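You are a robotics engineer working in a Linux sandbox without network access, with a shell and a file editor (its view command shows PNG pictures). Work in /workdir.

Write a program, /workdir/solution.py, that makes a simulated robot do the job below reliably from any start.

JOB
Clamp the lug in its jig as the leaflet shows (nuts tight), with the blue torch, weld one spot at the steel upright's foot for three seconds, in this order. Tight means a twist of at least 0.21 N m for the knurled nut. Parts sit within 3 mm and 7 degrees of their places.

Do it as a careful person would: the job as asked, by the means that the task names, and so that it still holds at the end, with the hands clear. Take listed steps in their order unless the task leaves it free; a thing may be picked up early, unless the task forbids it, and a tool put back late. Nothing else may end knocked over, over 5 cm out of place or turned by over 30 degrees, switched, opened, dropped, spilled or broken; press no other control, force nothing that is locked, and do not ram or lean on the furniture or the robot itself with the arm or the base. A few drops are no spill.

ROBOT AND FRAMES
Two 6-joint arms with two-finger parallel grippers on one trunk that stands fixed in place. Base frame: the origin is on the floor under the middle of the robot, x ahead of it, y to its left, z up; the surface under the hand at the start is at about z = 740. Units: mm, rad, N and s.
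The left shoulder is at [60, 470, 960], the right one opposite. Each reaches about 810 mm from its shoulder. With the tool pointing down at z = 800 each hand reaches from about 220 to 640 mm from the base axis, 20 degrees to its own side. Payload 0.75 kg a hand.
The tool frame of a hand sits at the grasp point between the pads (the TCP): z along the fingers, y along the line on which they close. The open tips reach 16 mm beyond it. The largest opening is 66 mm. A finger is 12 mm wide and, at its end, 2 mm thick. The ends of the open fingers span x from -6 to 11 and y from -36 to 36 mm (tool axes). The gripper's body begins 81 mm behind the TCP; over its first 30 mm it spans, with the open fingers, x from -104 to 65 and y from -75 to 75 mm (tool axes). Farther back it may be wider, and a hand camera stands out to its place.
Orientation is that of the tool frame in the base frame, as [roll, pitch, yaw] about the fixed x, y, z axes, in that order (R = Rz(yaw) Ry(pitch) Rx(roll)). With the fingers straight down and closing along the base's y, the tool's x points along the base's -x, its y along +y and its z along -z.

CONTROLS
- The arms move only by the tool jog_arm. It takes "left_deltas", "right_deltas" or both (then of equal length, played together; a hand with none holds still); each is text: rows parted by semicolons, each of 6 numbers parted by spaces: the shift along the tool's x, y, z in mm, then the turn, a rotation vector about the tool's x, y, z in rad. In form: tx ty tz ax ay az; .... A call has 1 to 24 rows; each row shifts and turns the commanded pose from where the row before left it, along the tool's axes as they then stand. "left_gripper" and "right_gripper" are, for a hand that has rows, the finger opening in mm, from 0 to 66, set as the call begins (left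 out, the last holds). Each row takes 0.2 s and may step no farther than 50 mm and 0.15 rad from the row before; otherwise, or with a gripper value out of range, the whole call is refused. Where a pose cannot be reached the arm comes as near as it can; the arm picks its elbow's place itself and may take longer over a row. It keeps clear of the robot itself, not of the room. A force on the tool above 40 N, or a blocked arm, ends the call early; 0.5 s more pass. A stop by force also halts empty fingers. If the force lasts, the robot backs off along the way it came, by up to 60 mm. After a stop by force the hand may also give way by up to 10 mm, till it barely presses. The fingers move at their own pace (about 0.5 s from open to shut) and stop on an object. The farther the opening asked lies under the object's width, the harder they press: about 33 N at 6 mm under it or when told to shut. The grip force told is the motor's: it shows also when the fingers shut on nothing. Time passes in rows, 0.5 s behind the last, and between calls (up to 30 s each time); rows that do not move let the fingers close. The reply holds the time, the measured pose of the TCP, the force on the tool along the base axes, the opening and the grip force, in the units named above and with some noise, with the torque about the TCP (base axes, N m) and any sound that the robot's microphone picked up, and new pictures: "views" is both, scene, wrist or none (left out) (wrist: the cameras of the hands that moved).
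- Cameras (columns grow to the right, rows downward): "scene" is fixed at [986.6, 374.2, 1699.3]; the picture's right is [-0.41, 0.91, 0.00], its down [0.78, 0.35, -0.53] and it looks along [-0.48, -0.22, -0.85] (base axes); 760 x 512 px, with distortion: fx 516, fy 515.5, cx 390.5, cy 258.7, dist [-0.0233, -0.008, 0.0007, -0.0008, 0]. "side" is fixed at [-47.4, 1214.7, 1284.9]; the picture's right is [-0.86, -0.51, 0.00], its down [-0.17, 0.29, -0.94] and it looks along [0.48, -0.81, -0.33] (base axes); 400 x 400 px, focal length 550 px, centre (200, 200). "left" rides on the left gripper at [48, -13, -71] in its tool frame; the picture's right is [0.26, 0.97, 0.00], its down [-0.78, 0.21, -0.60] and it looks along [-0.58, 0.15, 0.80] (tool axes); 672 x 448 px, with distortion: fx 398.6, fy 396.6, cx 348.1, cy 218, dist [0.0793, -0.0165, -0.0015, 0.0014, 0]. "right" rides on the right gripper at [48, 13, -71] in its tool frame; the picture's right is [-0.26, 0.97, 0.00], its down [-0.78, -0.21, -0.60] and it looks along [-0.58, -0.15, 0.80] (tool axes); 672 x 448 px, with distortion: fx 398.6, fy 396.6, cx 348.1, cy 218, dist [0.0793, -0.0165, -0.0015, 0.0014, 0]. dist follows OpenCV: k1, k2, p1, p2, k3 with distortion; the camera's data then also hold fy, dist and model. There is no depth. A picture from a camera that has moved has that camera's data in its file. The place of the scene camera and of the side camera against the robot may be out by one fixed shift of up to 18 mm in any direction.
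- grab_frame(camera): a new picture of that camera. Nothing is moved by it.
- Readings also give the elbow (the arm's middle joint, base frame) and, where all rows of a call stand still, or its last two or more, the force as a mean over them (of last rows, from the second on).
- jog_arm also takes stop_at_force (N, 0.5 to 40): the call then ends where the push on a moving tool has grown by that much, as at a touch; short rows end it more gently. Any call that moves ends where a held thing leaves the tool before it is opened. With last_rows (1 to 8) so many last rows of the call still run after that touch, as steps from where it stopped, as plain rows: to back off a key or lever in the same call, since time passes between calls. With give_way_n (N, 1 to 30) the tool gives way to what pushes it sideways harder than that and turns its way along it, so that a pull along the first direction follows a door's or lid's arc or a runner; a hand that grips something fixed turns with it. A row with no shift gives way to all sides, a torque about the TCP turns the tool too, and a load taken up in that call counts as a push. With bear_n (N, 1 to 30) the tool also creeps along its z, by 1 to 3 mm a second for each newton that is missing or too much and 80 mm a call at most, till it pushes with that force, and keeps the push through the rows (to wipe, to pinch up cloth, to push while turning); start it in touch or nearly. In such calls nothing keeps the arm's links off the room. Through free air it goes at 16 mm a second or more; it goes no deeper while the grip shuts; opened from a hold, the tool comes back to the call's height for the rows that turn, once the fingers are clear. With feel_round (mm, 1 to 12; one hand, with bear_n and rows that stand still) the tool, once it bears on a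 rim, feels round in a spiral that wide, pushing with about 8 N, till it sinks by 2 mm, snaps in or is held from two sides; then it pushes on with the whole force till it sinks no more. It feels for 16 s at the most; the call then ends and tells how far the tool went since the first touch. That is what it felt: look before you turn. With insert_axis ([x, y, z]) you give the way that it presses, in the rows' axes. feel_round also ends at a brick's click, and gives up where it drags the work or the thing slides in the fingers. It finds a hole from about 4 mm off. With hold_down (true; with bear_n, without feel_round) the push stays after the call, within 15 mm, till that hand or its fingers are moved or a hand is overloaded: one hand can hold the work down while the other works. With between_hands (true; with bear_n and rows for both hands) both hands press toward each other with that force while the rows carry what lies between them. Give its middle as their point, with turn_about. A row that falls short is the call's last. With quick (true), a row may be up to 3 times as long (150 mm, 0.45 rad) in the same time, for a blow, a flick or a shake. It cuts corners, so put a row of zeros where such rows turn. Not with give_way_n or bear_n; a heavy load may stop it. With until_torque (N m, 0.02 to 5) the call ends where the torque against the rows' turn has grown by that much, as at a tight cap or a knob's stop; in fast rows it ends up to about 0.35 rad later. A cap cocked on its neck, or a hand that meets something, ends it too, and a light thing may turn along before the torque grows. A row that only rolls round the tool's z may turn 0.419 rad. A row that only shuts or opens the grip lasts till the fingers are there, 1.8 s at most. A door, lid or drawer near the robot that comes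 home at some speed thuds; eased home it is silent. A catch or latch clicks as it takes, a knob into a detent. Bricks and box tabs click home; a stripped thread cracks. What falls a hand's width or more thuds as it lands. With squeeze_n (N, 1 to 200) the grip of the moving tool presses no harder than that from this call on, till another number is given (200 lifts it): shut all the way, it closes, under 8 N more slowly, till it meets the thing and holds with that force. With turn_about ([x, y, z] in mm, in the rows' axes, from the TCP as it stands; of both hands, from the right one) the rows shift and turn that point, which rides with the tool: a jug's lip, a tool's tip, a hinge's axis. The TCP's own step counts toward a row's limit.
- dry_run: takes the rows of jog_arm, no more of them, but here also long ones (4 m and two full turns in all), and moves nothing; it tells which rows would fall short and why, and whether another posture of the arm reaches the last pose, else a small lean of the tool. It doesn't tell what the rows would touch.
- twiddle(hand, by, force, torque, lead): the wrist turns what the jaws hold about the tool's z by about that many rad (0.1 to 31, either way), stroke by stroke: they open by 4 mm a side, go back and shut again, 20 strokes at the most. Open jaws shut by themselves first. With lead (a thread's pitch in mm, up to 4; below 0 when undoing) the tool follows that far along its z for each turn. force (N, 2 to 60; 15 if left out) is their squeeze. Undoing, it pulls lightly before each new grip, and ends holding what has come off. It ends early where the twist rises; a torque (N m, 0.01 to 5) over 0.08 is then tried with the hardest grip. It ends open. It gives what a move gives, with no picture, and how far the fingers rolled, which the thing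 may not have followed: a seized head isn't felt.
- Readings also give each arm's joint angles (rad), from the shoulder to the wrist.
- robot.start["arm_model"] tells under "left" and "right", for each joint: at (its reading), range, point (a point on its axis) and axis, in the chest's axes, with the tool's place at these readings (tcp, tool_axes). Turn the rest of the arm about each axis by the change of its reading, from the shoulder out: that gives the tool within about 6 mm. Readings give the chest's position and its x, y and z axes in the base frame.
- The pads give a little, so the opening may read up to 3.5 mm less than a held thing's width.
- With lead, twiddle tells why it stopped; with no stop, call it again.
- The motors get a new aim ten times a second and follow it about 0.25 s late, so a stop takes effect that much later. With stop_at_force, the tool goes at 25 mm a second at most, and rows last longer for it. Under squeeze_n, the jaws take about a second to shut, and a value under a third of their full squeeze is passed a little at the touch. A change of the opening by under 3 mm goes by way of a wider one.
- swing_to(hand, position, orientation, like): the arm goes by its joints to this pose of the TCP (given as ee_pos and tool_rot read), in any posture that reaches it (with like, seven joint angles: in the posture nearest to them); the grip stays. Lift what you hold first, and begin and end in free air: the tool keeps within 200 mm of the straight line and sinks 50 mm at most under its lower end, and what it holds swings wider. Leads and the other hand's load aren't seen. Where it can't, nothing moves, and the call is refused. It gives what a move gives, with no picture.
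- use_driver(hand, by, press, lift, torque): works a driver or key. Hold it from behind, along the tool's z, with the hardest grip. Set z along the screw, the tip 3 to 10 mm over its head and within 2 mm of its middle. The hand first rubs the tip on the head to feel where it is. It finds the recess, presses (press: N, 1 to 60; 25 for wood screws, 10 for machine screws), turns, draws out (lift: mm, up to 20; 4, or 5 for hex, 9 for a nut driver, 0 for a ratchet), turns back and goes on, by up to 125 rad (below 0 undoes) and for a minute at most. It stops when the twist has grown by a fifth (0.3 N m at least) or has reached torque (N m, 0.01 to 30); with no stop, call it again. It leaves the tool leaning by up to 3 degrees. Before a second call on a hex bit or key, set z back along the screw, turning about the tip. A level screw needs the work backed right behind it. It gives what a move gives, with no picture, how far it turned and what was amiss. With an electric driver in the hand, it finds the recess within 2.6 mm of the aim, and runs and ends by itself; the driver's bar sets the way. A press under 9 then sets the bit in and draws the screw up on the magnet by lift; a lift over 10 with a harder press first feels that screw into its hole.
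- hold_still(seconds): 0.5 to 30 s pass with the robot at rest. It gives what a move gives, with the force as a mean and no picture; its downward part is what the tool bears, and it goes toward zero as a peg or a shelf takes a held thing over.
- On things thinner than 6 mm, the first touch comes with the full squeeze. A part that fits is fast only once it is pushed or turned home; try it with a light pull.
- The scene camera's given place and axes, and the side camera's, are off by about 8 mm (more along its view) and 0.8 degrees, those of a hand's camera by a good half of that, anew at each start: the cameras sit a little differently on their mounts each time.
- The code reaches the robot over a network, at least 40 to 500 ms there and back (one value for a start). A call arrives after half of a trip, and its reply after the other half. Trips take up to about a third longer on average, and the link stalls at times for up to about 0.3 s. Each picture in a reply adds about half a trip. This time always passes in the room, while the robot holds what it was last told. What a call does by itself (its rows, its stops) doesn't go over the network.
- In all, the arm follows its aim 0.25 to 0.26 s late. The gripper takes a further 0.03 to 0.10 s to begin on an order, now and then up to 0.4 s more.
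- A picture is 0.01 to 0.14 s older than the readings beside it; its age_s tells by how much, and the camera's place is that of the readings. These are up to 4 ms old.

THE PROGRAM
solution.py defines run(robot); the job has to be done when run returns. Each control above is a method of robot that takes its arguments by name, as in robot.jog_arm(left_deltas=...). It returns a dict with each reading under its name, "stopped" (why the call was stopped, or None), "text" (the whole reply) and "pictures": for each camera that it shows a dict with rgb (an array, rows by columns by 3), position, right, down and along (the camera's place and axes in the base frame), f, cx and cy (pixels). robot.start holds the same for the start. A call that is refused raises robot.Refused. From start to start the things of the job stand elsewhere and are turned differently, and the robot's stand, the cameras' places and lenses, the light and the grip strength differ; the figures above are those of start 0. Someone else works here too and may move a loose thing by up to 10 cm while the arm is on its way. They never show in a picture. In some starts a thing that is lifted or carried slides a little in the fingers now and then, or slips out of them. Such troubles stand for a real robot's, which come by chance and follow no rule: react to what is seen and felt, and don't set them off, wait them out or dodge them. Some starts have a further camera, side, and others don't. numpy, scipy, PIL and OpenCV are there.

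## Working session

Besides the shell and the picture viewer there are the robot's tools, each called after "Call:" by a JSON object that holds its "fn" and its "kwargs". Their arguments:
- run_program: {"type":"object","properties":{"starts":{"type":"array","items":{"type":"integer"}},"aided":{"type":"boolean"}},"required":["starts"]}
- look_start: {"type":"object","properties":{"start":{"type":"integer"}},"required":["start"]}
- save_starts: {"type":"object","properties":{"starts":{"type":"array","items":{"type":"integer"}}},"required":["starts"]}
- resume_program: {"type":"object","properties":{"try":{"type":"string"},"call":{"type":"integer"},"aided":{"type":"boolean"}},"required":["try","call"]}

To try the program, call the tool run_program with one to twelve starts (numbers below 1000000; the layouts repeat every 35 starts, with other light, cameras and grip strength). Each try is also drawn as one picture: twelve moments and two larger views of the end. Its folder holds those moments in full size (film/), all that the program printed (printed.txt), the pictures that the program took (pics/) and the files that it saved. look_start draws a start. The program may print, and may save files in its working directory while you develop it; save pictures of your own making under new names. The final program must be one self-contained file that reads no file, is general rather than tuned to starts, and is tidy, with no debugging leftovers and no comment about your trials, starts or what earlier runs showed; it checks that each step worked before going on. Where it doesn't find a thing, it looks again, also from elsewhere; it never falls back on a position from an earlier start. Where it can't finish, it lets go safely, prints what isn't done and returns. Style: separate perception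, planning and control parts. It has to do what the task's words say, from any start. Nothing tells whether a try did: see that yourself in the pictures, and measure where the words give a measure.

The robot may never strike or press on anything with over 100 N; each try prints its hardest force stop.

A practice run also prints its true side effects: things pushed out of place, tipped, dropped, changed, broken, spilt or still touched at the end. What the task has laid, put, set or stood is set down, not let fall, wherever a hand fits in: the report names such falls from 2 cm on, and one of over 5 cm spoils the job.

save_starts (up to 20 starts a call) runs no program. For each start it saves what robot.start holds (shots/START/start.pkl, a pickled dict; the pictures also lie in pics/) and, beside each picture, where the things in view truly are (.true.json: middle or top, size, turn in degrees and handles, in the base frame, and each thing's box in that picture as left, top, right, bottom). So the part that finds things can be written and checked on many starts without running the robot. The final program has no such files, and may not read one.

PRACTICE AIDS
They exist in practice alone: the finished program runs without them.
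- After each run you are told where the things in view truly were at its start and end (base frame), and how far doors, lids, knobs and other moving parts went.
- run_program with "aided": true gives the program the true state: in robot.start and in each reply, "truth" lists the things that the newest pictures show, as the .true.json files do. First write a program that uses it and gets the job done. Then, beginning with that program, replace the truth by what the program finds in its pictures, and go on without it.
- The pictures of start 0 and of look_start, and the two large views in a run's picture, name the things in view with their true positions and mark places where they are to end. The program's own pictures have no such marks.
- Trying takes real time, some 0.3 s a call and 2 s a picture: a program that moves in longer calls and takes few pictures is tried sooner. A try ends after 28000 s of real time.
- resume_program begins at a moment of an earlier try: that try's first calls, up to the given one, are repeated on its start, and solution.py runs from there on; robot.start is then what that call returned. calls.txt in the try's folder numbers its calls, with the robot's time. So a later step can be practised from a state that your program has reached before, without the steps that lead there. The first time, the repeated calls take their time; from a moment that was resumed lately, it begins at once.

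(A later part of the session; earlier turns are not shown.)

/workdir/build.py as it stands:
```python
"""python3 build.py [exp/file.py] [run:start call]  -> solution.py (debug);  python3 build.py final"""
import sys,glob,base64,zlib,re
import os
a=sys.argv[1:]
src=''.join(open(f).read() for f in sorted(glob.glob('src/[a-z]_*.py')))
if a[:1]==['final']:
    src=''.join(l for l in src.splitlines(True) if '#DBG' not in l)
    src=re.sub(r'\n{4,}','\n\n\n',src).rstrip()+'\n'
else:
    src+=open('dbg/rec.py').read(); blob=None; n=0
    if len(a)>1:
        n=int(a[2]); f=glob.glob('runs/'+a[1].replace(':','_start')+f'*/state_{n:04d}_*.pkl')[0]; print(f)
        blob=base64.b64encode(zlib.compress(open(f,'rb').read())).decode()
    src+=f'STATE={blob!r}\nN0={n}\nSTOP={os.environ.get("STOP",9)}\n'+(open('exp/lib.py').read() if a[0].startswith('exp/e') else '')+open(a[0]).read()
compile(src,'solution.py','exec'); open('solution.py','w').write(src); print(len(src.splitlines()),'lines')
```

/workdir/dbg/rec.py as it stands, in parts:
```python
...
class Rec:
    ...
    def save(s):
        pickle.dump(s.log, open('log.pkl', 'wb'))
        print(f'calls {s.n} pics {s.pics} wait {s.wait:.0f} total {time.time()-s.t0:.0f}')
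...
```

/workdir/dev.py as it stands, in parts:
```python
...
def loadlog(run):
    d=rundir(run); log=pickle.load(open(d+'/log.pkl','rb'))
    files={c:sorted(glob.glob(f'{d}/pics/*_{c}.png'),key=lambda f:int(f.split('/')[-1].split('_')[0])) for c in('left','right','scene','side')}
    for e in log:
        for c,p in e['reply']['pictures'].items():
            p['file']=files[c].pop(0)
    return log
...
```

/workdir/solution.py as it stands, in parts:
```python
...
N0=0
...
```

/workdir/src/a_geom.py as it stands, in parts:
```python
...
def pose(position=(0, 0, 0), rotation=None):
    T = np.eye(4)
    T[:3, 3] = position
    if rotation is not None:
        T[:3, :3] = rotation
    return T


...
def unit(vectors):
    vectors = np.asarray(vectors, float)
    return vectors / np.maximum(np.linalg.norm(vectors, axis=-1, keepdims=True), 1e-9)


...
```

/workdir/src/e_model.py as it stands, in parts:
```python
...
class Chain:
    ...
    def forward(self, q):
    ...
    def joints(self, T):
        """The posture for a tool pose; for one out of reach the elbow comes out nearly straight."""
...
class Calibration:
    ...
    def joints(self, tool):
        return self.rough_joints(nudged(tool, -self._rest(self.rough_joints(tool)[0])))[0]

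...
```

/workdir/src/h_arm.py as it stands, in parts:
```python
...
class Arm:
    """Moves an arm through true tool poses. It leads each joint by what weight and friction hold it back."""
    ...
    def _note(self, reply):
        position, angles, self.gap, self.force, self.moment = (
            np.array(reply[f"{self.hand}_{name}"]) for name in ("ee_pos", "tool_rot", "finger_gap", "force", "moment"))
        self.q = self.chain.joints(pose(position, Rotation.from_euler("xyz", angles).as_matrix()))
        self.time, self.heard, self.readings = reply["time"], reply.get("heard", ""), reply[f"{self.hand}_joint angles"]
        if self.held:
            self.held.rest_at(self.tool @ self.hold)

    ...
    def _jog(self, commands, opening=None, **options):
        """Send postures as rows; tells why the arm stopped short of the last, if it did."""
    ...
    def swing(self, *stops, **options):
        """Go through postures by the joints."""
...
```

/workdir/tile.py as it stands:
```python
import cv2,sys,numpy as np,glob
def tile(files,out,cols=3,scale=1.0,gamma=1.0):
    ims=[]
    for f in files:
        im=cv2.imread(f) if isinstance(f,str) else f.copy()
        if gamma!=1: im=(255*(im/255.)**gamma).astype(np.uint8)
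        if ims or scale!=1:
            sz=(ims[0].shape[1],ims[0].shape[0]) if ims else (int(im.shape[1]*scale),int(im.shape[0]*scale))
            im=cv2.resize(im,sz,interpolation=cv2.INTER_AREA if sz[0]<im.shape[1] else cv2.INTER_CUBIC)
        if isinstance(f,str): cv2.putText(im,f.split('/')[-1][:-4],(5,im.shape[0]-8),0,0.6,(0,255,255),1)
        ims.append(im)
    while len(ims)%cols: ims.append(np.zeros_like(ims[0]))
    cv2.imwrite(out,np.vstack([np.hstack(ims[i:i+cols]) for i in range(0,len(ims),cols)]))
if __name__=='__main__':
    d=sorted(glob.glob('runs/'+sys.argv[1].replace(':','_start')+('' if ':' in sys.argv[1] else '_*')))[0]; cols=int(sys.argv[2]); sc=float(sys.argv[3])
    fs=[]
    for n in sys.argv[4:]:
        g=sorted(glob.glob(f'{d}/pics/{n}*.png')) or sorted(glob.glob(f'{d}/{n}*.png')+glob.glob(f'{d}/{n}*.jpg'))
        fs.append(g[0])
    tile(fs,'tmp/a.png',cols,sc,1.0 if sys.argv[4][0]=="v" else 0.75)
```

Call:
{"fn": "run_program", "kwargs": {"starts": [17,3,2,0,14,10], "aided": true}}

```text
start 17: the program ran to its end; ended at 217 s after 137 calls; force stops 0; side effects: none; picture: runs/017_start17/film.png
truly, at the start (base frame, mm): slotted plate middle [457.0, 350.0, 764.0], turned -67.0 degrees; steel upright middle [521.0, 442.0, 785.0], turned 23.0 degrees; gusset middle [545.0, 387.0, 771.0], turned -67.0 degrees; strap clamp middle [310.0, 138.0, 746.0], turned -113.0 degrees; gusset middle [568.0, 332.0, 771.0], turned -67.0 degrees; strap clamp middle [427.0, 191.0, 746.0], turned -99.0 degrees; knurled nut middle [329.0, -168.0, 749.0], turned 115.0 degrees; knurled nut middle [342.0, -290.0, 749.0], turned -162.0 degrees; blue torch middle [465.0, -260.0, 796.0], turned -90.0 degrees; blue torch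 trigger middle [465.0, -260.0, 835.0], slid to -0.0 (shut 0.0, open 5.0); slotted board middle [503.0, 369.0, 750.0], turned -67.0 degrees
truly, at the end (base frame, mm): slotted plate middle [445.0, 20.0, 764.0], turned 0.0 degrees; steel upright middle [521.0, 442.0, 785.0], turned 23.0 degrees; gusset middle [545.0, 387.0, 771.0], turned -67.0 degrees; strap clamp middle [274.0, 217.0, 746.0], turned -108.0 degrees; gusset middle [568.0, 332.0, 771.0], turned -67.0 degrees; strap clamp middle [521.0, 20.0, 774.0], turned 0.0 degrees; knurled nut middle [329.0, -168.0, 749.0], turned 115.0 degrees; knurled nut middle [342.0, -290.0, 749.0], turned -162.0 degrees; blue torch middle [465.0, -260.0, 796.0], turned -90.0 degrees; blue torch trigger middle [465.0, -260.0, 835.0], slid to -0.0 (shut 0.0, open 5.0); slotted board middle [503.0, 369.0, 750.0], turned -67.0 degrees; blue torch hose middle [620.0, -411.0, 756.0]
truly, parts that move: blue torch trigger slides from 0 (shut) to 5 (open) mm: -0 at the start, -0 to -0 on the way, -0 at the end; tack welder switch turns from 0 (shut) to 90 (open) degrees: 90 at the start, 90 to 90 on the way, 90 at the end
  ~~~~~~~~~^^^^^^^^^^^^^^^^^^^^^^^^^^^^^^^^^^^^^^^^^^^^^^^^^^^^^^^^^^^^^^^^^^^^^^^^^^^^^^
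  File "solution.py", line 1406, in glide
    return self.follow(postures, **options)
           ~~~~~~~~~~~^^^^^^^^^^^^^^^^^^^^^
  File "solution.py", line 1377, in follow
    raise Trouble(f"the {self.hand} arm was held up")
<run_path>.Trouble: the left arm was held up
calls 137 pics 64 wait 183 total 219

start 3: the program ran to its end; ended at 1410 s after 667 calls; force stops 5, the hardest at 40 N; side effects: none; picture: runs/017_start3/film.png
truly, at the start (base frame, mm): slotted plate middle [493.0, 375.0, 764.0], turned -82.0 degrees; steel upright middle [579.0, 447.0, 785.0], turned 8.0 degrees; gusset middle [588.0, 388.0, 771.0], turned -82.0 degrees; strap clamp middle [416.0, 175.0, 746.0], turned -29.0 degrees; gusset middle [596.0, 328.0, 771.0], turned -82.0 degrees; strap clamp middle [586.0, 111.0, 746.0], turned -24.0 degrees; knurled nut middle [351.0, -180.0, 749.0], turned 107.0 degrees; knurled nut middle [356.0, -412.0, 749.0], turned 103.0 degrees; blue torch middle [515.0, -311.0, 796.0], turned -90.0 degrees; blue torch trigger middle [515.0, -310.0, 835.0], slid to -0.0 (shut 0.0, open 5.0); slotted board middle [542.0, 382.0, 750.0], turned -82.0 degrees
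truly, at the end (base frame, mm): slotted plate middle [495.0, -30.0, 764.0], turned 0.0 degrees; steel upright middle [579.0, 447.0, 785.0], turned 8.0 degrees; gusset middle [588.0, 388.0, 771.0], turned -82.0 degrees; strap clamp middle [572.0, -30.0, 774.0], turned 2.0 degrees; gusset middle [596.0, 328.0, 771.0], turned -82.0 degrees; strap clamp middle [418.0, -30.0, 774.0], turned 180.0 degrees; knurled nut middle [568.0, -30.0, 789.0], turned -35.0 degrees; knurled nut middle [422.0, -30.0, 789.0], turned -103.0 degrees; blue torch middle [515.0, -311.0, 796.0], turned -90.0 degrees; blue torch trigger middle [515.0, -310.0, 835.0], slid to -0.0 (shut 0.0, open 5.0); slotted board middle [542.0, 382.0, 750.0], turned -82.0 degrees; leaflet middle [779.0, 183.0, 873.0], turned -88.0 degrees
truly, parts that move: blue torch trigger slides from 0 (shut) to 5 (open) mm: -0 at the start, -0 to -0 on the way, -0 at the end; tack welder switch turns from 0 (shut) to 90 (open) degrees: 90 at the start, 90 to 90 on the way, 90 at the end
ne 1840, in run
    job.install(kind,seat); checkpoint(kind.name,job)
    ~~~~~~~~~~~^^^^^^^^^^^
  File "solution.py", line 1652, in install
    self.screw_down(move.thing, seat)
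    ~~~~~~~~~~~~~~~^^^^^^^^^^^^^^^^^^
  File "solution.py", line 1709, in screw_down
    raise Trouble("the nut does not get tight")
<run_path>.Trouble: the nut does not get tight
calls 667 pics 225 wait 1167 total 1280

start 2: the program ran to its end; ended at 782 s after 385 calls; force stops 4, the hardest at 42 N; side effects: none; picture: runs/017_start2/film.png
truly, at the start (base frame, mm): slotted plate middle [530.0, 316.0, 764.0], turned -82.0 degrees; steel upright middle [615.0, 389.0, 785.0], turned 8.0 degrees; gusset middle [624.0, 329.0, 771.0], turned -82.0 degrees; strap clamp middle [574.0, 165.0, 746.0], turned -158.0 degrees; gusset middle [633.0, 270.0, 771.0], turned -82.0 degrees; strap clamp middle [489.0, 80.0, 746.0], turned 160.0 degrees; knurled nut middle [344.0, -206.0, 749.0], turned 81.0 degrees; knurled nut middle [298.0, -400.0, 749.0], turned 177.0 degrees; blue torch middle [465.0, -361.0, 796.0], turned -90.0 degrees; blue torch trigger middle [465.0, -360.0, 835.0], slid to -0.0 (shut 0.0, open 5.0)
truly, at the end (base frame, mm): slotted plate middle [445.0, -80.0, 764.0], turned 0.0 degrees; steel upright middle [615.0, 389.0, 785.0], turned 8.0 degrees; gusset middle [624.0, 329.0, 771.0], turned -82.0 degrees; strap clamp middle [368.0, -81.0, 774.0], turned 180.0 degrees; gusset middle [633.0, 270.0, 771.0], turned -82.0 degrees; strap clamp middle [522.0, -80.0, 774.0], turned 0.0 degrees; knurled nut middle [344.0, -206.0, 749.0], turned 81.0 degrees; knurled nut middle [518.0, -80.0, 789.0], turned 26.0 degrees; blue torch middle [465.0, -361.0, 796.0], turned -90.0 degrees; blue torch trigger middle [465.0, -360.0, 835.0], slid to -0.0 (shut 0.0, open 5.0); slotted board middle [579.0, 323.0, 750.0], turned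 -82.0 degrees; blue torch hose middle [619.0, -511.0, 756.0]; leaflet middle [807.0, 200.0, 873.0], turned -92.0 degrees
truly, parts that move: blue torch trigger slides from 0 (shut) to 5 (open) mm: -0 at the start, -0 to -0 on the way, -0 at the end; tack welder switch turns from 0 (shut) to 90 (open) degrees: 90 at the start, 90 to 90 on the way, 90 at the end
   ~~~~~~~~~~~^^^^^^^^^^^^^^^^^^^^^^^^^^^^^^^^^^^^^^^^^^^^^^^^^^
  File "solution.py", line 1681, in stroke
    arm.follow(postures[:1] * 2 + postures, **options)
    ~~~~~~~~~~^^^^^^^^^^^^^^^^^^^^^^^^^^^^^^^^^^^^^^^^
  File "solution.py", line 1377, in follow
    raise Trouble(f"the {self.hand} arm was held up")
<run_path>.Trouble: the right arm was held up
calls 385 pics 144 wait 662 total 734

start 0: the program ran to its end; ended at 380 s after 277 calls; force stops 0; side effects: lj strap1 is still touched; picture: runs/017_start0/film.png
truly, at the start (base frame, mm): slotted plate middle [460.0, 435.0, 764.0], turned -123.0 degrees; steel upright middle [572.0, 434.0, 785.0], turned -33.0 degrees; gusset middle [540.0, 383.0, 771.0], turned -123.0 degrees; strap clamp middle [386.0, 138.0, 746.0], turned -137.0 degrees; gusset middle [508.0, 333.0, 771.0], turned -123.0 degrees; strap clamp middle [567.0, 190.0, 746.0], turned 117.0 degrees; knurled nut middle [424.0, -169.0, 749.0], turned -5.0 degrees; knurled nut middle [399.0, -455.0, 749.0], turned -101.0 degrees; blue torch middle [515.0, -261.0, 796.0], turned -90.0 degrees; slotted board middle [502.0, 408.0, 750.0], turned -123.0 degrees; blue torch trigger middle [515.0, -260.0, 835.0], slid to -0.0 (shut 0.0, open 5.0)
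truly, at the end (base frame, mm): slotted plate middle [495.0, 20.0, 764.0], turned 0.0 degrees; steel upright middle [572.0, 434.0, 785.0], turned -33.0 degrees; gusset middle [540.0, 383.0, 771.0], turned -123.0 degrees; strap clamp middle [572.0, 20.0, 774.0], turned 0.0 degrees; gusset middle [508.0, 333.0, 771.0], turned -123.0 degrees; strap clamp middle [419.0, 17.0, 822.0], turned 0.0 degrees; knurled nut middle [424.0, -169.0, 749.0], turned -5.0 degrees; knurled nut middle [399.0, -455.0, 749.0], turned -101.0 degrees; blue torch middle [515.0, -261.0, 796.0], turned -90.0 degrees; blue torch trigger middle [515.0, -260.0, 835.0], slid to -0.0 (shut 0.0, open 5.0); slotted board middle [502.0, 408.0, 750.0], turned -123.0 degrees; blue torch hose middle [669.0, -411.0, 756.0]
truly, parts that move: blue torch trigger slides from 0 (shut) to 5 (open) mm: -0 at the start, -0 to -0 on the way, -0 at the end; tack welder switch turns from 0 (shut) to 90 (open) degrees: 90 at the start, 90 to 90 on the way, 90 at the end
d, move.goal, *[entry, kind.caught, 6.0 * (kind is NUT)] * move.final)
    ~~~~~~~~~~^^^^^^^^^^^^^^^^^^^^^^^^^^^^^^^^^^^^^^^^^^^^^^^^^^^^^^^^^^^^^^^^^^^^^^^^^^^^^^^^^^^^^^^^^^^^
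  File "solution.py", line 1608, in lower
    raise Trouble(f"the {arm.held.kind.name} does not go down onto its place")
<run_path>.Trouble: the clamp does not go down onto its place
calls 277 pics 150 wait 383 total 462

start 14: the program ran to its end; ended at 414 s after 217 calls; force stops 0; side effects: none; picture: runs/017_start14/film.png
truly, at the start (base frame, mm): slotted plate middle [446.0, 432.0, 764.0], turned -109.0 degrees; steel upright middle [555.0, 457.0, 785.0], turned -19.0 degrees; gusset middle [536.0, 401.0, 771.0], turned -109.0 degrees; strap clamp middle [463.0, 240.0, 746.0], turned -41.0 degrees; gusset middle [517.0, 344.0, 771.0], turned -109.0 degrees; strap clamp middle [492.0, 136.0, 746.0], turned 154.0 degrees; knurled nut middle [450.0, -121.0, 749.0], turned -2.0 degrees; knurled nut middle [453.0, -272.0, 749.0], turned 162.0 degrees; blue torch middle [565.0, -261.0, 796.0], turned -90.0 degrees; slotted board middle [493.0, 416.0, 750.0], turned -109.0 degrees; blue torch trigger middle [565.0, -260.0, 835.0], slid to -0.0 (shut 0.0, open 5.0)
truly, at the end (base frame, mm): slotted plate middle [545.0, 20.0, 764.0], turned 0.0 degrees; steel upright middle [555.0, 457.0, 785.0], turned -19.0 degrees; gusset middle [536.0, 401.0, 771.0], turned -109.0 degrees; strap clamp middle [463.0, 240.0, 746.0], turned -41.0 degrees; gusset middle [517.0, 344.0, 771.0], turned -109.0 degrees; strap clamp middle [414.0, 172.0, 746.0], turned 29.0 degrees; knurled nut middle [450.0, -121.0, 749.0], turned -2.0 degrees; knurled nut middle [453.0, -272.0, 749.0], turned 162.0 degrees; blue torch middle [565.0, -261.0, 796.0], turned -90.0 degrees; blue torch trigger middle [565.0, -260.0, 835.0], slid to -0.0 (shut 0.0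, open 5.0); slotted board middle [493.0, 416.0, 750.0], turned -109.0 degrees
truly, parts that move: blue torch trigger slides from 0 (shut) to 5 (open) mm: -0 at the start, -0 to -0 on the way, -0 at the end; tack welder switch turns from 0 (shut) to 90 (open) degrees: 90 at the start, 90 to 90 on the way, 90 at the end
0.92] 0.97 85 0.97 85 TRUE [-131.  152.    6.] 29.0 0
Traceback (most recent call last):
  File "solution.py", line 1840, in run
    job.install(kind,seat); checkpoint(kind.name,job)
    ~~~~~~~~~~~^^^^^^^^^^^
  File "solution.py", line 1658, in install
    raise Trouble(f"the {kind.name} could not be seated")
<run_path>.Trouble: the clamp could not be seated
calls 217 pics 65 wait 317 total 368

start 10: the program ran to its end; ended at 945 s after 439 calls; force stops 0; side effects: lj nut0 is still touched; picture: runs/017_start10/film.png
truly, at the start (base frame, mm): slotted plate middle [511.0, 381.0, 764.0], turned -117.0 degrees; steel upright middle [623.0, 391.0, 785.0], turned -27.0 degrees; gusset middle [597.0, 337.0, 771.0], turned -117.0 degrees; strap clamp middle [490.0, 146.0, 746.0], turned -47.0 degrees; gusset middle [569.0, 284.0, 771.0], turned -117.0 degrees; strap clamp middle [656.0, 155.0, 746.0], turned 14.0 degrees; knurled nut middle [343.0, -355.0, 749.0], turned 151.0 degrees; knurled nut middle [357.0, -493.0, 749.0], turned -8.0 degrees; blue torch middle [515.0, -311.0, 796.0], turned -90.0 degrees; blue torch trigger middle [515.0, -310.0, 835.0], slid to -0.0 (shut 0.0, open 5.0); slotted board middle [556.0, 359.0, 750.0], turned -117.0 degrees
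truly, at the end (base frame, mm): slotted plate middle [495.0, -30.0, 764.0], turned 0.0 degrees; steel upright middle [623.0, 391.0, 785.0], turned -27.0 degrees; gusset middle [597.0, 337.0, 771.0], turned -117.0 degrees; strap clamp middle [572.0, -29.0, 774.0], turned 0.0 degrees; gusset middle [569.0, 284.0, 771.0], turned -117.0 degrees; strap clamp middle [418.0, -30.0, 774.0], turned -180.0 degrees; knurled nut middle [420.0, -33.0, 821.0], turned 23.0 degrees; knurled nut middle [568.0, -30.0, 789.0], turned 29.0 degrees; blue torch middle [515.0, -311.0, 796.0], turned -90.0 degrees; blue torch trigger middle [515.0, -310.0, 835.0], slid to -0.0 (shut 0.0, open 5.0); slotted board middle [556.0, 359.0, 750.0], turned -117.0 degrees
truly, parts that move: blue torch trigger slides from 0 (shut) to 5 (open) mm: -0 at the start, -0 to -0 on the way, -0 at the end; tack welder switch turns from 0 (shut) to 90 (open) degrees: 90 at the start, 90 to 90 on the way, 90 at the end
^^^^^^^
  File "solution.py", line 1603, in lower
    arm.glide(shift(z=height) @ goal @ self.sight(arms, anchors), pace=3)
                                       ~~~~~~~~~~^^^^^^^^^^^^^^^
  File "solution.py", line 1559, in sight
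    raise Trouble(f"the {thing.kind.name} does not show in the fingers")
<run_path>.Trouble: the nut does not show in the fingers
calls 439 pics 170 wait 769 total 853
```

```bash
cd /workdir; ./pr 017:17 125 | grep -v File | head -20;  cat > tmp/x.py <<'E'
from al import *
L=loadlog('017:17')
for e in L[-7:]:
    print(e['n'],e['name'],{k:(v if not isinstance(v,str) else len(v.split(';'))) for k,v in e['args'].items()},e['reply'].get('left_force'),e['reply']['text'].split('\n')[-1][:200]); 
    if 'ctl' in e: print({k:(np.round(v*1000) if isinstance(v,np.ndarray) else v) for k,v in e['ctl'].items() if k in 'q wanted command trim play'})
E
python3 - < tmp/x.py; ./pr 017:0 100 | grep -E 'SINK|SET|MOVE|grip' | tail -42
```

```text
125 watch left moved [-0.08 0.31 0.12 0.09 0.01 -0.02] [0.87 199, 0.88 544, 0.90 219] F [-2.9 0.6 3.7]
125 watch right moved [-0.04 0.14 0.7 -0.11 0.01 -0.02] [0.86 175, 0.78 478, 0.80 88] F [0.7 -0.5 1.8]
125 clamp [77.71 -0.69 37.53 0.33 -0.05 0.21] slip [0.01 0.03 -0.01 0.17 0.02 0.03] TRUE [78. 0. 43.] 0.0 1
125 SINK [0.01 -0.69 9.53 0.33 -0.05 0.21] pressed 5.7 1
130 watch left moved [-0.15 -0.14 -0.09 0.11 -0.07 -0.04] [0.87 210, 0.92 799, 0.95 188] F [4.3 -5.6 -3.]
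130 watch right moved [-0.08 0.17 0.79 -0.17 0.05 -0.05] [0.86 205, 0.80 528, 0.82 110] F [0.7 -0.5 1.8]
130 clamp [76.64 0.26 27.89 0.73 -0.05 0.45] slip [0. 0. 0. 0. 0. 0.] TRUE [76. 0. 34.] 0.0 0
131 SET clamp True [-1.06 0.26 -0.11 0.73 -0.05 0.45]
== checkpoint clamp call 131 t=211
131 MOVE clamp left final 1.0 head -0 lean 38 camz 0.6
133 locate clamp [-171.4 196.47 -1.43 -0.08 -0.02 -107.6] moved [-0.37 -0.63 -0.95 0.01 0.04 0.22] 0.96 151 0.96 151 TRUE [-171. 197. 6.] -108.0 0
135 locate clamp [-171.15 196.47 -1.78 0. -0.25 -107.49] moved [0.25 0. -0.35 -0.12 -0.17 0.11] 0.87 261 0.87 261 TRUE [-171. 197. 6.] -108.0 0
136 STOP left None ["left hand out of reach, approached as far as the arm can: row 2 (row 2: the arm would meet the robots body; short by 4.0 mm and 0.0 rad)"]
Traceback (most recent call last):
<run_path>.Trouble: the left arm was held up
131 jog_arm {'right_deltas': 15} [4.2, -5.1, -4.2] chest axes: [[1.0, 0.0, 0.0], [0.0, 1.0, 0.0], [0.0, 0.0, 1.0]]
{'q': array([   -0.,  -122.,  1997.,     3.,  1264., -1493.]), 'wanted': array([    0.,  -120.,  2000.,     0.,  1260., -1496.]), 'command': array([   -5.,  -136.,  1998.,     2.,  1263., -1498.]), 'trim': array([-1., -4.,  4.,  4.,  2., -0.]), 'play': array([4., 3., 2., 1., 1., 2.])}
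132 jog_arm {'left_deltas': 17, 'left_gripper': 66.0} [-0.2, -1.4, 1.9] chest axes: [[1.0, 0.0, 0.0], [0.0, 1.0, 0.0], [0.0, 0.0, 1.0]]
{'q': array([-1185.,   746.,  1480.,   312.,  1455.,   560.]), 'wanted': array([-1186.,   746.,  1479.,   300.,  1457.,   559.]), 'command': array([-1191.,   733.,  1483.,   314.,  1457.,   551.]), 'trim': array([-2., -8., 10., 13., -0., -6.]), 'play': array([4., 3., 0., 2., 0., 2.])}
133 grab_frame {'camera': 1} None taken
134 jog_arm {'left_deltas': 7} [-1.0, 0.3, 4.4] chest axes: [[1.0, 0.0, 0.0], [0.0, 1.0, 0.0], [0.0, 0.0, 1.0]]
{'q': array([-1158.,   827.,  1569.,   329.,  1289.,   505.]), 'wanted': array([-1154.,   836.,  1563.,   327.,  1289.,   509.]), 'command': array([-1152.,   824.,  1568.,   333.,  1290.,   501.]), 'trim': array([-2., -8.,  9.,  5.,  2., -7.]), 'play': array([4., 3., 1., 2., 0., 2.])}
135 grab_frame {'camera': 1} None taken
136 jog_arm {'left_deltas': 5, 'left_gripper': 36.0} [-0.8, -1.4, 6.2] chest axes: [[1.0, 0.0, 0.0], [0.0, 1.0, 0.0], [0.0, 0.0, 1.0]]
137 swing_to {'hand': 1, 'position': [252.7738737340475, 186.28395086412115, 788.6271494692885], 'like': [1.157, 0.632, 0.0, 1.765, -0.326, 1.29, -0.504], 'orientation': [-3.083077450731682, -0.5884294015978409, 1.2891408267674982]} [-0.4, -0.7, 3.1] chest axes: [[1.0, 0.0, 0.0], [0.0, 1.0, 0.0], [0.0, 0.0, 1.0]]
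{'q': array([-1157.,   828.,  1569.,   326.,  1291.,   503.]), 'wanted': array([-1157.,   827.,  1570.,   326.,  1288.,   505.]), 'command': array([-1156.,   811.,  1565.,   329.,  1289.,   502.]), 'trim': array([ 1., -2.,  4.,  3.,  1., -3.]), 'play': array([4., 3., 1., 2., 0., 2.])}
104 SINK [0.86 0.24 25.79 0.11 0.06 0.23] pressed 0.0 0
107 SINK [-0.59 0.11 20.99 0.09 0.38 0.05] pressed 0.0 0
110 SINK [-0.88 0.14 20.42 0.12 0.36 0.04] pressed 0.0 1
113 SINK [-1.18 0.23 19.98 0.19 0.44 0.03] pressed 0.0 2
116 SINK [0.64 -1.99 19.07 -0.18 -0.13 -0.27] pressed 3.6 2
119 SINK [-1.53 0.36 11.37 0.95 0.14 -0.29] pressed 0.0 2
122 SINK [-1.18 0.39 3.11 0.53 -0.39 -0.06] pressed 0.0 2
125 SINK [-0.35 -0.19 0.43 0.73 -0.57 -0.2] pressed 1.9 2
131 SET clamp True [-0.38 -0.22 -0.13 0.27 -0.05 -0.15]
131 MOVE clamp left final 0.71 head -0 lean 0 camz 0.0
143 gripped 21.7 [-1.96 1.52 -5.14 0.24 0.41 -0.32]
155 SINK [-1.34 -0.37 26.26 0.03 0.01 -0.24] pressed 0.0 0
158 SINK [0.01 0.13 24.47 -0.15 -0.48 -0.06] pressed 0.0 0
161 SINK [-0.56 1. 23.72 0.42 -0.01 -0.23] pressed 0.0 0
164 SINK [0.44 0.43 20.95 0.09 -0.31 -0.17] pressed 0.0 0
167 SINK [1.02 -0.77 20.28 -0.35 -0.42 -0.15] pressed 0.0 1
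170 SINK [1.09 -0.69 19.96 -0.24 -0.28 -0.21] pressed 0.0 2
173 SINK [-0.5 1.3 19.04 0.26 0.36 -0.38] pressed 3.6 2
176 SINK [-0.68 1.53 19.05 0.32 0.57 -0.41] pressed 7.5 2
185 SINK [0.07 -3.05 25.09 -0.47 -0.57 0.19] pressed 0.0 0
188 SINK [-1.54 4.34 25.69 0.9 0.27 -0.03] pressed 0.0 0
191 SINK [0.84 2.21 21.21 0.19 -0.4 -0.08] pressed 0.0 0
194 SINK [1.37 0.45 19.36 -0.25 -0.31 -0.28] pressed 0.0 1
197 SINK [-0.75 0.05 19.33 -0.41 0.3 -0.31] pressed 4.5 1
200 SINK [-0.85 0.17 19.31 -0.28 0.39 -0.33] pressed 7.5 1
209 SINK [-3.24 1.8 28.82 0.51 -0.16 0.14] pressed 0.0 0
212 SINK [0.26 -3.17 20. -0.35 -0.41 -0.18] pressed 0.0 0
215 SINK [1.43 -2.47 19.19 -0.25 -0.54 -0.06] pressed 0.0 1
218 SINK [-2.42 1.07 19.08 0.97 0.38 -0.24] pressed 4.4 1
221 SINK [-2.48 1.26 19.15 0.96 0.34 -0.16] pressed 7.6 1
230 SINK [-2.65 2.18 30.9 0.52 0.41 -0.09] pressed 0.0 0
233 SINK [3.02 -4.01 19.07 -0.85 -0.79 -0.26] pressed 0.0 0
236 SINK [0.18 0.07 19.12 0.31 0.07 -0.26] pressed 4.6 0
239 SINK [-0.07 0.37 19.08 0.31 0.43 -0.29] pressed 7.5 0
248 SINK [-2.94 0.26 29.45 0.1 0.19 0.24] pressed 0.0 0
251 SINK [2.03 -1.62 19.18 -0.23 -0.91 0.21] pressed 0.0 0
254 SINK [-0.24 0.93 19.05 0.4 -0.11 0.04] pressed 4.4 0
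257 SINK [-0.39 1.08 19.02 0.49 0.11 -0.02] pressed 7.5 0
266 SINK [-1.18 1.49 28.99 -0.21 -0.23 -0.03] pressed 0.0 0
269 SINK [2.72 -3.18 19.39 -1.88 -1.19 0.09] pressed 0.0 0
272 SINK [-0.61 1.27 19.21 -0.55 -0.17 -0.01] pressed 4.3 0
275 SINK [-0.78 1.45 19.11 -0.35 0.2 -0.1] pressed 7.4 0
```

```bash
cd /workdir; cat > tmp/x.py <<'E'
from al import *
L=loadlog('017:0'); ref=None
np.set_printoptions(formatter={'float':lambda v:'%5.1f'%v})
for e in L[136:236]:
    if 'ctl' in e and e['ctl']['hand']=='left':
        c=e['ctl']
        if ref is None or np.abs(c['q']-ref).max()>.15: ref=c['q'].copy(); print('ref',np.round(ref*100))
        print(e['n'],'%2d'%len(e['args']['left_deltas'].split(';')),'F' if c['free'] else ' ','want',(c['wanted']-ref)*1000,'q-w',(c['q']-c['wanted'])*1000,'c-q',(c['command']-c['q'])*1000)
E
python3 - < tmp/x.py
```

```text
ref [-50.0 121.0  57.0  -2.0 132.0 -255.0]
136  7 F want [  0.1   5.4  11.3  -5.4  -1.8   7.1] q-w [ -0.1  -5.4 -11.3   5.4   1.8  -7.1] c-q [ -1.0  -4.0 -17.4  -7.6  -9.5   5.4]
138  6 F want [  4.2  37.0  -7.3 -15.7  -6.3  16.5] q-w [ -2.8  -0.4  21.3   0.1 -10.2  -9.0] c-q [ 11.6  -4.9 -16.4  -6.2   1.2  16.3]
139  6 F want [  3.9  65.5   1.1 -15.7 -43.0  16.6] q-w [  1.3  -0.9 -13.9  -2.4   3.1   2.9] c-q [  9.4  -4.1 -12.4  -3.7  -4.9  10.7]
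140 10 F want [  3.9  70.4   1.7 -15.8 -48.5  16.6] q-w [  1.5   1.2  15.6   0.3  -8.5   5.1] c-q [ -2.2  -5.6 -15.8  -3.4   4.5   4.5]
141  8 F want [  3.9  70.4   1.7 -15.8 -48.5  16.6] q-w [  0.8   4.8 -16.0   1.1   8.1   5.4] c-q [ -2.5 -10.1 -11.5  -4.4  -6.2   0.6]
142  4 F want [  3.9  70.4   1.7 -15.8 -48.5  16.6] q-w [  0.6   3.7  11.1   0.3  -6.5   6.2] c-q [ -2.9 -33.2 -11.0  -3.6   2.8  -4.1]
144 15   want [  3.8  17.1 -13.8 -15.6  20.1  15.9] q-w [ -2.7  12.5  -9.6   3.5   3.7  -1.8] c-q [ -0.1 -44.5 -14.9  -6.8  -2.8  -0.4]
ref [-89.0 113.0  51.0  -1.0 149.0 -89.0]
145 22 F want [  2.0 -13.2   8.3  -1.5 -10.8   5.1] q-w [ -2.0  13.2  -8.3   1.5  10.8  -5.1] c-q [ -0.7 -44.6   0.3  -4.8  -9.9   6.9]
146  7 F want [  1.8  20.9  93.7  -1.0 -132.1   3.9] q-w [ -0.1   8.2 -24.1   2.3  13.0  -0.6] c-q [ 10.2 -25.5  22.4  -6.5 -19.9   5.9]
ref [-89.0 115.0  65.0  -5.0 133.0 -88.0]
150  7 F want [  1.4   1.0 -11.3  -4.5   6.8   4.3] q-w [ -1.4  -1.0  11.3   4.5  -6.8  -4.3] c-q [ 11.2 -45.9   4.3 -10.3  -9.4  10.1]
153  3 F want [-15.5 -32.8  71.1  33.4 -72.6 -24.0] q-w [  1.6  -0.1   4.0  -0.2  -5.1   7.1] c-q [ -2.0 -45.8   3.8  -5.8  -6.3  -2.3]
156  6   want [-15.5 -27.1  74.6  28.4 -79.8 -22.8] q-w [  1.6  -2.5   0.9  -0.7   2.7   3.3] c-q [ -3.1 -20.2   4.1  -8.1 -10.6   0.5]
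159  4   want [-15.5 -23.7  76.6  28.7 -84.7 -22.9] q-w [  0.4  -3.5  -4.1  -0.6   4.2   4.2] c-q [ -1.9 -19.2   9.1  -8.2 -12.1  -0.4]
162  4   want [-15.5 -21.4  77.9  29.4 -84.2 -23.1] q-w [  0.9  -5.7   4.5  -2.4  -4.5   5.3] c-q [ -2.4 -17.0   0.5  -6.5  -3.4  -1.5]
165  3   want [-15.5 -21.4  77.9  31.8 -83.9 -23.8] q-w [ -0.4  -4.4   4.3  -0.2   1.1   1.2] c-q [ -1.1 -18.2   0.7  -5.7  -8.9   2.6]
168  3   want [-15.5 -21.4  77.9  33.2 -88.6 -24.2] q-w [ -0.6  -4.1   4.2  -1.6   5.4   3.4] c-q [ -0.9 -18.6   0.8  -4.3 -13.3   0.4]
171  6   want [-15.5 -15.0  81.0  34.9 -102.6 -24.8] q-w [ -1.2 -10.0   4.2  -3.1   1.7   2.9] c-q [ -0.3 -12.6   0.8  -2.8  -9.6   0.9]
174  6   want [-15.5  -9.3  83.5  36.5 -105.7 -25.3] q-w [ -1.5 -17.4   5.5  -3.6  -0.7   3.9] c-q [ -0.0  -5.3  -0.5  -2.3  -7.2  -0.1]
177 10   want [-16.2 -56.6  54.8  33.5 -41.8 -20.2] q-w [ -1.8   3.3  -6.4   2.2  -0.7  -1.6] c-q [  0.3 -49.1  -5.5  -8.1  -7.1   5.4]
180  6 F want [-15.4 -41.7  67.7  32.2 -62.1 -20.9] q-w [  4.2  -7.6  -0.7  -2.2  -0.0   2.2] c-q [  6.3 -15.1   5.6  -6.7  -7.8   1.6]
183  5 F want [-14.9 -35.3  76.8  31.6 -78.6 -21.4] q-w [  3.6   1.7   3.8  -2.7   8.4   0.8] c-q [ -5.1 -19.1   1.6  -4.7 -16.2  -0.9]
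186  5   want [-14.9 -31.1  79.4  24.6 -94.5 -19.6] q-w [ -1.7  -2.7   0.7   4.3  -5.6  -1.4] c-q [ -2.3 -15.8   2.1 -11.6  -8.1   3.7]
189  5   want [-14.9 -26.1  82.3  27.1 -89.9 -20.3] q-w [ -2.0   0.4  -1.9  -1.6  -3.2   0.7] c-q [ -2.0 -19.0   4.7  -4.2 -10.5   1.5]
192  3   want [-14.9 -26.2  82.3  35.1 -85.3 -22.5] q-w [ -3.0  -0.9   5.7  -2.9  -7.6   1.9] c-q [ -1.0 -17.6  -2.9  -3.0  -4.1  -2.6]
195  6   want [-14.9 -19.8  85.6  40.5 -96.7 -24.2] q-w [ -3.2  -5.3   0.1   1.3  -0.5   0.6] c-q [ -0.8 -13.3   2.8  -7.2 -13.2  -1.4]
198  5   want [-14.9 -15.5  87.5  38.3 -101.1 -23.6] q-w [ -3.8  -9.8  -1.6   5.2   2.5  -1.0] c-q [ -0.2  -8.8   4.5 -12.6 -16.2   0.3]
201 10   want [-17.4 -54.3  52.3  41.8 -35.1 -21.4] q-w [ -2.8   7.4 -17.6   2.0   6.4  -1.9] c-q [ -1.2 -53.2   3.5  -9.3 -18.1   4.2]
204  6 F want [-15.3 -41.8  67.7  32.0 -61.1 -20.7] q-w [ -3.0   8.2 -15.4   1.6   6.9  -1.0] c-q [ 10.6 -26.7  18.1  -8.9 -20.6   3.3]
207  4 F want [-14.7 -34.8  76.5  33.7 -79.2 -21.1] q-w [  2.0   1.9  -8.4  -3.2   0.4   3.2] c-q [  7.6 -47.7  21.9  -5.2 -18.9  -0.3]
210  8   want [-14.7 -25.6  82.0  28.8 -81.7 -19.8] q-w [  2.6  -7.2  14.2   0.3  -7.7   1.6] c-q [  5.7 -17.0   5.2  -6.5 -11.1  -0.9]
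213  3   want [-14.7 -25.5  81.9  22.4 -91.2 -18.0] q-w [  2.1  -4.4  12.2   3.1  -0.1  -0.6] c-q [  6.2 -19.8   7.2  -9.3 -18.6   1.3]
216  6   want [-14.7 -19.1  85.1  20.8 -111.4 -17.5] q-w [  3.1 -12.2  11.5   2.8  -4.0   0.4] c-q [  5.1 -12.1   8.0  -9.0 -14.8   0.3]
219  5   want [-14.7 -14.6  87.1  15.9 -109.0 -16.1] q-w [  3.6 -17.4  11.1   6.4  -8.7  -1.1] c-q [  4.7  -6.9   8.4 -12.6 -10.1   1.8]
222 10   want [-10.1 -60.5  62.8  22.2 -52.1 -15.4] q-w [  1.9   1.8 -13.9   1.2  -3.0   1.7] c-q [  6.4 -48.9  -0.3  -7.3 -13.8  -1.0]
225  7 F want [-14.9 -43.8  72.7  31.6 -65.9 -20.1] q-w [ -0.4  -7.4  11.7   3.1  -7.6  -0.7] c-q [ -2.0 -16.9   7.7  -9.0 -11.2  -0.1]
228  4 F want [-14.9 -33.1  72.2  31.9 -74.2 -22.1] q-w [ -0.5  -6.2   0.8   1.0 -10.0   2.1] c-q [ -1.5 -12.9 -14.6  -9.0  -3.5  -2.3]
231  9   want [-14.9 -21.0  79.2  29.0 -80.7 -21.4] q-w [ -1.3  -2.2   1.6   2.2  12.3   0.3] c-q [ -0.8 -12.6   9.7 -10.9 -18.7  -2.0]
234  6   want [-14.9 -14.5  82.3  31.1 -106.1 -22.2] q-w [ -1.3  -9.9   2.0  -1.3   9.6   1.2] c-q [ -0.8  -4.9   9.3  -6.7 -16.1  -2.9]
```

```bash
cd /workdir; cat > exp/t3.py <<'E'
def run(robot):
    r=Rec(robot,N0); np.set_printoptions(formatter={'float':lambda v:'%5.1f'%v})
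    try:
        a=Arm(r,'left'); q0=np.array([-.6,.85,.65,0.2,1.4,-.88]); a.swing(q0-[0,.1,.05,0,0,0],q0); c0=a.command.copy(); qq=a.q.copy()
        def rep(l): print(l,'c',(a.command-c0)*1000,'q',(a.q-qq)*1000,'c-q',(a.command-a.q)*1000)
        C=a.chain.forward(c0); out=unit([np.cos(q0[0]),np.sin(q0[0]),0])
        for k in range(1,13): a._jog([a.chain.joints(pose(-out*.3*k)@C)]); rep('A')
        c1=a.command.copy()
        for k in list(range(1,9))+list(range(7,-1,-1)): a._jog([c1+[0,0,0,.002*k,0,0]]); rep('A2')
        for k in list(range(1,9))+list(range(7,-1,-1)): c=c1+np.array([0,0,0,1,1,1])*.002*k; a._jog([c-[0,.012,0,0,0,0],c]); rep('B')
        for k in list(range(1,7))+list(range(5,-1,-1)):
            a.command=c1+np.array([0,0,0,1,1,1])*.002*k; T=a.chain.forward(a.command)
            a._note(r.swing_to(hand='left',position=T[:3,3].tolist(),like=a.readings,orientation=Rotation.from_matrix(T[:3,:3]).as_euler('xyz').tolist())); rep('C')
    except Exception: traceback.print_exc(file=sys.stdout)
    finally: r.save(); print('\n'*1500+' '*600)
E
python3 build.py exp/t3.py
```

```text
1844 lines
```

Call:
{"fn": "run_program", "kwargs": {"starts": [0], "aided": true}}

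```text
start 0: the program ran to its end; ended at 50 s after 58 calls; force stops 0; side effects: none; picture: runs/018_start0/film.png
truly, at the start (base frame, mm): slotted plate middle [460.0, 435.0, 764.0], turned -123.0 degrees; steel upright middle [572.0, 434.0, 785.0], turned -33.0 degrees; gusset middle [540.0, 383.0, 771.0], turned -123.0 degrees; strap clamp middle [386.0, 138.0, 746.0], turned -137.0 degrees; gusset middle [508.0, 333.0, 771.0], turned -123.0 degrees; strap clamp middle [567.0, 190.0, 746.0], turned 117.0 degrees; knurled nut middle [424.0, -169.0, 749.0], turned -5.0 degrees; knurled nut middle [399.0, -455.0, 749.0], turned -101.0 degrees; blue torch middle [515.0, -261.0, 796.0], turned -90.0 degrees; slotted board middle [502.0, 408.0, 750.0], turned -123.0 degrees; blue torch trigger middle [515.0, -260.0, 835.0], slid to -0.0 (shut 0.0, open 5.0)
truly, at the end (base frame, mm): slotted plate middle [460.0, 435.0, 764.0], turned -123.0 degrees; steel upright middle [572.0, 434.0, 785.0], turned -33.0 degrees; gusset middle [540.0, 383.0, 771.0], turned -123.0 degrees; strap clamp middle [386.0, 138.0, 746.0], turned -137.0 degrees; gusset middle [508.0, 333.0, 771.0], turned -123.0 degrees; strap clamp middle [567.0, 190.0, 746.0], turned 117.0 degrees; knurled nut middle [424.0, -169.0, 749.0], turned -5.0 degrees; knurled nut middle [399.0, -455.0, 749.0], turned -101.0 degrees; blue torch middle [515.0, -261.0, 796.0], turned -90.0 degrees; slotted board middle [502.0, 408.0, 750.0], turned -123.0 degrees; leaflet middle [806.0, 334.0, 873.0], turned -102.0 degrees; blue torch trigger middle [515.0, -260.0, 835.0], slid to -0.0 (shut 0.0, open 5.0)
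truly, parts that move: blue torch trigger slides from 0 (shut) to 5 (open) mm: -0 at the start, -0 to -0 on the way, -0 at the end
 0.0 -19.1  33.6   4.5 -10.2   1.1] q [  0.6  -3.9  34.8   4.6  -3.5   2.5] c-q [  0.7 -23.8  -6.6  -1.1  -8.3  -3.5]
C c [  0.0 -19.1  33.6   2.5 -12.2  -0.9] q [ -0.0  -5.8  39.1   3.9 -13.2  -0.2] c-q [  1.3 -21.9 -10.9  -2.4  -0.6  -2.8]
C c [  0.0 -19.1  33.6   0.5 -14.2  -2.9] q [  0.6  -3.7  35.2   0.9 -15.2  -3.5] c-q [  0.7 -24.0  -7.0  -1.4  -0.6  -1.6]
calls 58 pics 4 wait 33 total 34
```

```bash
cd /workdir; grep -v '^ *$' runs/018_start0/printed.txt | sed 's/ q \[[^]]*\]//'
```

```text
A c [  0.0  -1.6   2.9   0.0  -1.2  -0.3] c-q [  1.2 -10.1  -3.4  -1.0  -2.1  -2.2]
A c [  0.0  -3.2   5.7   0.1  -2.4  -0.5] c-q [  0.9 -11.5  -5.2  -0.1  -0.9  -1.9]
A c [  0.0  -4.9   8.6   0.1  -3.6  -0.7] c-q [  1.1 -12.6  -4.0  -0.1  -1.1  -1.8]
A c [  0.0  -6.5  11.4   0.2  -4.8  -1.0] c-q [  1.0 -15.8 -13.1  -0.5   3.0  -1.9]
A c [  0.0  -8.1  14.2   0.2  -6.0  -1.2] c-q [  1.2 -17.7 -10.3  -1.0   1.8   0.1]
A c [  0.0  -9.7  17.0   0.3  -7.2  -1.5] c-q [  1.2 -19.3  -7.5  -0.9   0.6  -0.2]
A c [  0.0 -11.3  19.8   0.3  -8.4  -1.7] c-q [  1.2 -20.2  -6.4  -0.9   0.3  -0.3]
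A c [  0.0 -12.9  22.6   0.3  -9.6  -2.0] c-q [  0.7 -22.2  -6.0   1.0  -2.1  -0.5]
A c [  0.0 -14.4  25.4   0.4 -10.7  -2.2] c-q [  0.8 -22.2 -14.4  -0.0   3.6  -0.5]
A c [  0.0 -16.0  28.1   0.4 -11.9  -2.5] c-q [  0.8 -23.8 -11.7   0.0   2.5  -0.7]
A c [  0.0 -17.6  30.9   0.5 -13.1  -2.7] c-q [  0.6 -25.0  -9.4   0.1   1.5  -1.1]
A c [  0.0 -19.1  33.6   0.5 -14.2  -2.9] c-q [  0.7 -28.9  -5.2   0.4  -1.6  -1.1]
A2 c [  0.0 -19.1  33.6   2.5 -14.2  -2.9] c-q [  0.5 -28.6  -6.1   2.4  -1.0  -1.1]
A2 c [  0.0 -19.1  33.6   4.5 -14.2  -2.9] c-q [  0.6 -28.1  -6.9   4.3  -0.7  -1.0]
A2 c [  0.0 -19.1  33.6   6.5 -14.2  -2.9] c-q [  0.5 -27.8  -7.4   6.4  -0.5  -1.1]
A2 c [  0.0 -19.1  33.6   8.5 -14.2  -2.9] c-q [  0.3 -27.2  -8.0   4.8  -0.1  -0.7]
A2 c [  0.0 -19.1  33.6  10.5 -14.2  -2.9] c-q [  0.2 -26.5  -8.9   6.8   0.1  -0.7]
A2 c [  0.0 -19.1  33.6  12.5 -14.2  -2.9] c-q [  0.5 -27.8  -6.6   7.4  -2.5  -0.4]
A2 c [  0.0 -19.1  33.6  14.5 -14.2  -2.9] c-q [  0.2 -26.4  -8.2   7.7  -1.4  -2.3]
A2 c [  0.0 -19.1  33.6  16.5 -14.2  -2.9] c-q [  0.5 -25.8  -8.8   8.4  -2.9  -1.8]
A2 c [  0.0 -19.1  33.6  14.5 -14.2  -2.9] c-q [  0.7 -26.9  -6.5   5.9  -4.6   0.2]
A2 c [  0.0 -19.1  33.6  12.5 -14.2  -2.9] c-q [  0.5 -26.0  -7.9   4.0  -4.1   0.1]
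A2 c [  0.0 -19.1  33.6  10.5 -14.2  -2.9] c-q [  0.6 -26.7  -5.9   2.0  -5.3  -0.1]
A2 c [  0.0 -19.1  33.6   8.5 -14.2  -2.9] c-q [  0.5 -26.1  -7.0   3.5  -3.8  -0.6]
A2 c [  0.0 -19.1  33.6   6.5 -14.2  -2.9] c-q [  0.7 -26.4  -6.1   1.5  -4.4  -0.6]
A2 c [  0.0 -19.1  33.6   4.5 -14.2  -2.9] c-q [  0.8 -27.1  -4.5  -0.5  -5.3  -0.7]
A2 c [  0.0 -19.1  33.6   2.5 -14.2  -2.9] c-q [  0.8 -27.1  -4.5  -2.5  -5.3  -0.7]
A2 c [  0.0 -19.1  33.6   0.5 -14.2  -2.9] c-q [  1.0 -24.9  -8.6  -1.3  -1.0  -0.7]
B c [  0.0 -19.1  33.6   2.5 -12.2  -0.9] c-q [  1.1 -25.9 -12.4   0.8   2.9   2.5]
B c [  0.0 -19.1  33.6   4.5 -10.2   1.1] c-q [  0.6 -24.6 -16.9   3.5   5.7   2.7]
B c [  0.0 -19.1  33.6   6.5  -8.2   3.1] c-q [  1.0 -24.9 -17.7   0.4   1.1   6.2]
B c [  0.0 -19.1  33.6   8.5  -6.2   5.1] c-q [  0.8 -24.5  -4.6   2.4  -0.0   0.3]
B c [  0.0 -19.1  33.6  10.5  -4.2   7.1] c-q [  1.2 -25.7  -3.8   1.2  -2.9   3.4]
B c [  0.0 -19.1  33.6  12.5  -2.2   9.1] c-q [  0.9 -24.4  -8.7   4.8  -3.3   0.8]
B c [  0.0 -19.1  33.6  14.5  -0.2  11.1] c-q [  0.9 -25.8  -4.6   2.2  -3.3   1.1]
B c [  0.0 -19.1  33.6  16.5   1.8  13.1] c-q [  0.6 -24.8  -6.2   0.6  -0.2   3.4]
B c [  0.0 -19.1  33.6  14.5  -0.2  11.1] c-q [  0.4 -24.8  -5.4   3.5  -0.5   0.3]
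B c [  0.0 -19.1  33.6  12.5  -2.2   9.1] c-q [  0.9 -23.1  -8.9   3.2  -0.2  -0.2]
B c [  0.0 -19.1  33.6  10.5  -4.2   7.1] c-q [  0.8 -24.6  -5.4   1.6  -9.9  -1.6]
B c [  0.0 -19.1  33.6   8.5  -6.2   5.1] c-q [  1.1 -24.9  -3.9   2.6  -6.4  -4.2]
B c [  0.0 -19.1  33.6   6.5  -8.2   3.1] c-q [  1.0 -25.6  -7.2   4.0  -0.2  -1.3]
B c [  0.0 -19.1  33.6   4.5 -10.2   1.1] c-q [  1.2 -23.7 -13.0   0.9   3.8   0.6]
B c [  0.0 -19.1  33.6   2.5 -12.2  -0.9] c-q [  0.3 -23.4 -12.0   3.8  -3.1  -3.1]
B c [  0.0 -19.1  33.6   0.5 -14.2  -2.9] c-q [  0.6 -22.9 -12.0   2.2   2.8  -4.2]
C c [  0.0 -19.1  33.6   2.5 -12.2  -0.9] c-q [  0.5 -25.2  -9.1   4.2   4.1  -2.5]
C c [  0.0 -19.1  33.6   4.5 -10.2   1.1] c-q [  0.4 -24.5 -10.0   5.4  -5.6  -1.0]
C c [  0.0 -19.1  33.6   6.5  -8.2   3.1] c-q [  0.3 -24.2 -10.2   7.5  -3.7   0.8]
C c [  0.0 -19.1  33.6   8.5  -6.2   5.1] c-q [  0.3 -24.2  -9.8   9.5  -2.0   2.7]
C c [  0.0 -19.1  33.6  10.5  -4.2   7.1] c-q [  0.7 -22.8  -8.8   3.3  -7.6   5.9]
C c [  0.0 -19.1  33.6  12.5  -2.2   9.1] c-q [  1.7 -22.3 -10.0   0.9   0.8   6.7]
C c [  0.0 -19.1  33.6  10.5  -4.2   7.1] c-q [  1.5 -22.0 -10.5  -1.1  -1.0   4.6]
C c [  0.0 -19.1  33.6   8.5  -6.2   5.1] c-q [  1.3 -21.8 -10.4  -2.1  -5.2   2.3]
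C c [  0.0 -19.1  33.6   6.5  -8.2   3.1] c-q [  0.7 -22.2 -10.3  -1.0  -0.2  -0.9]
C c [  0.0 -19.1  33.6   4.5 -10.2   1.1] c-q [  0.7 -23.8  -6.6  -1.1  -8.3  -3.5]
C c [  0.0 -19.1  33.6   2.5 -12.2  -0.9] c-q [  1.3 -21.9 -10.9  -2.4  -0.6  -2.8]
C c [  0.0 -19.1  33.6   0.5 -14.2  -2.9] c-q [  0.7 -24.0  -7.0  -1.4  -0.6  -1.6]
calls 58 pics 4 wait 33 total 34
```

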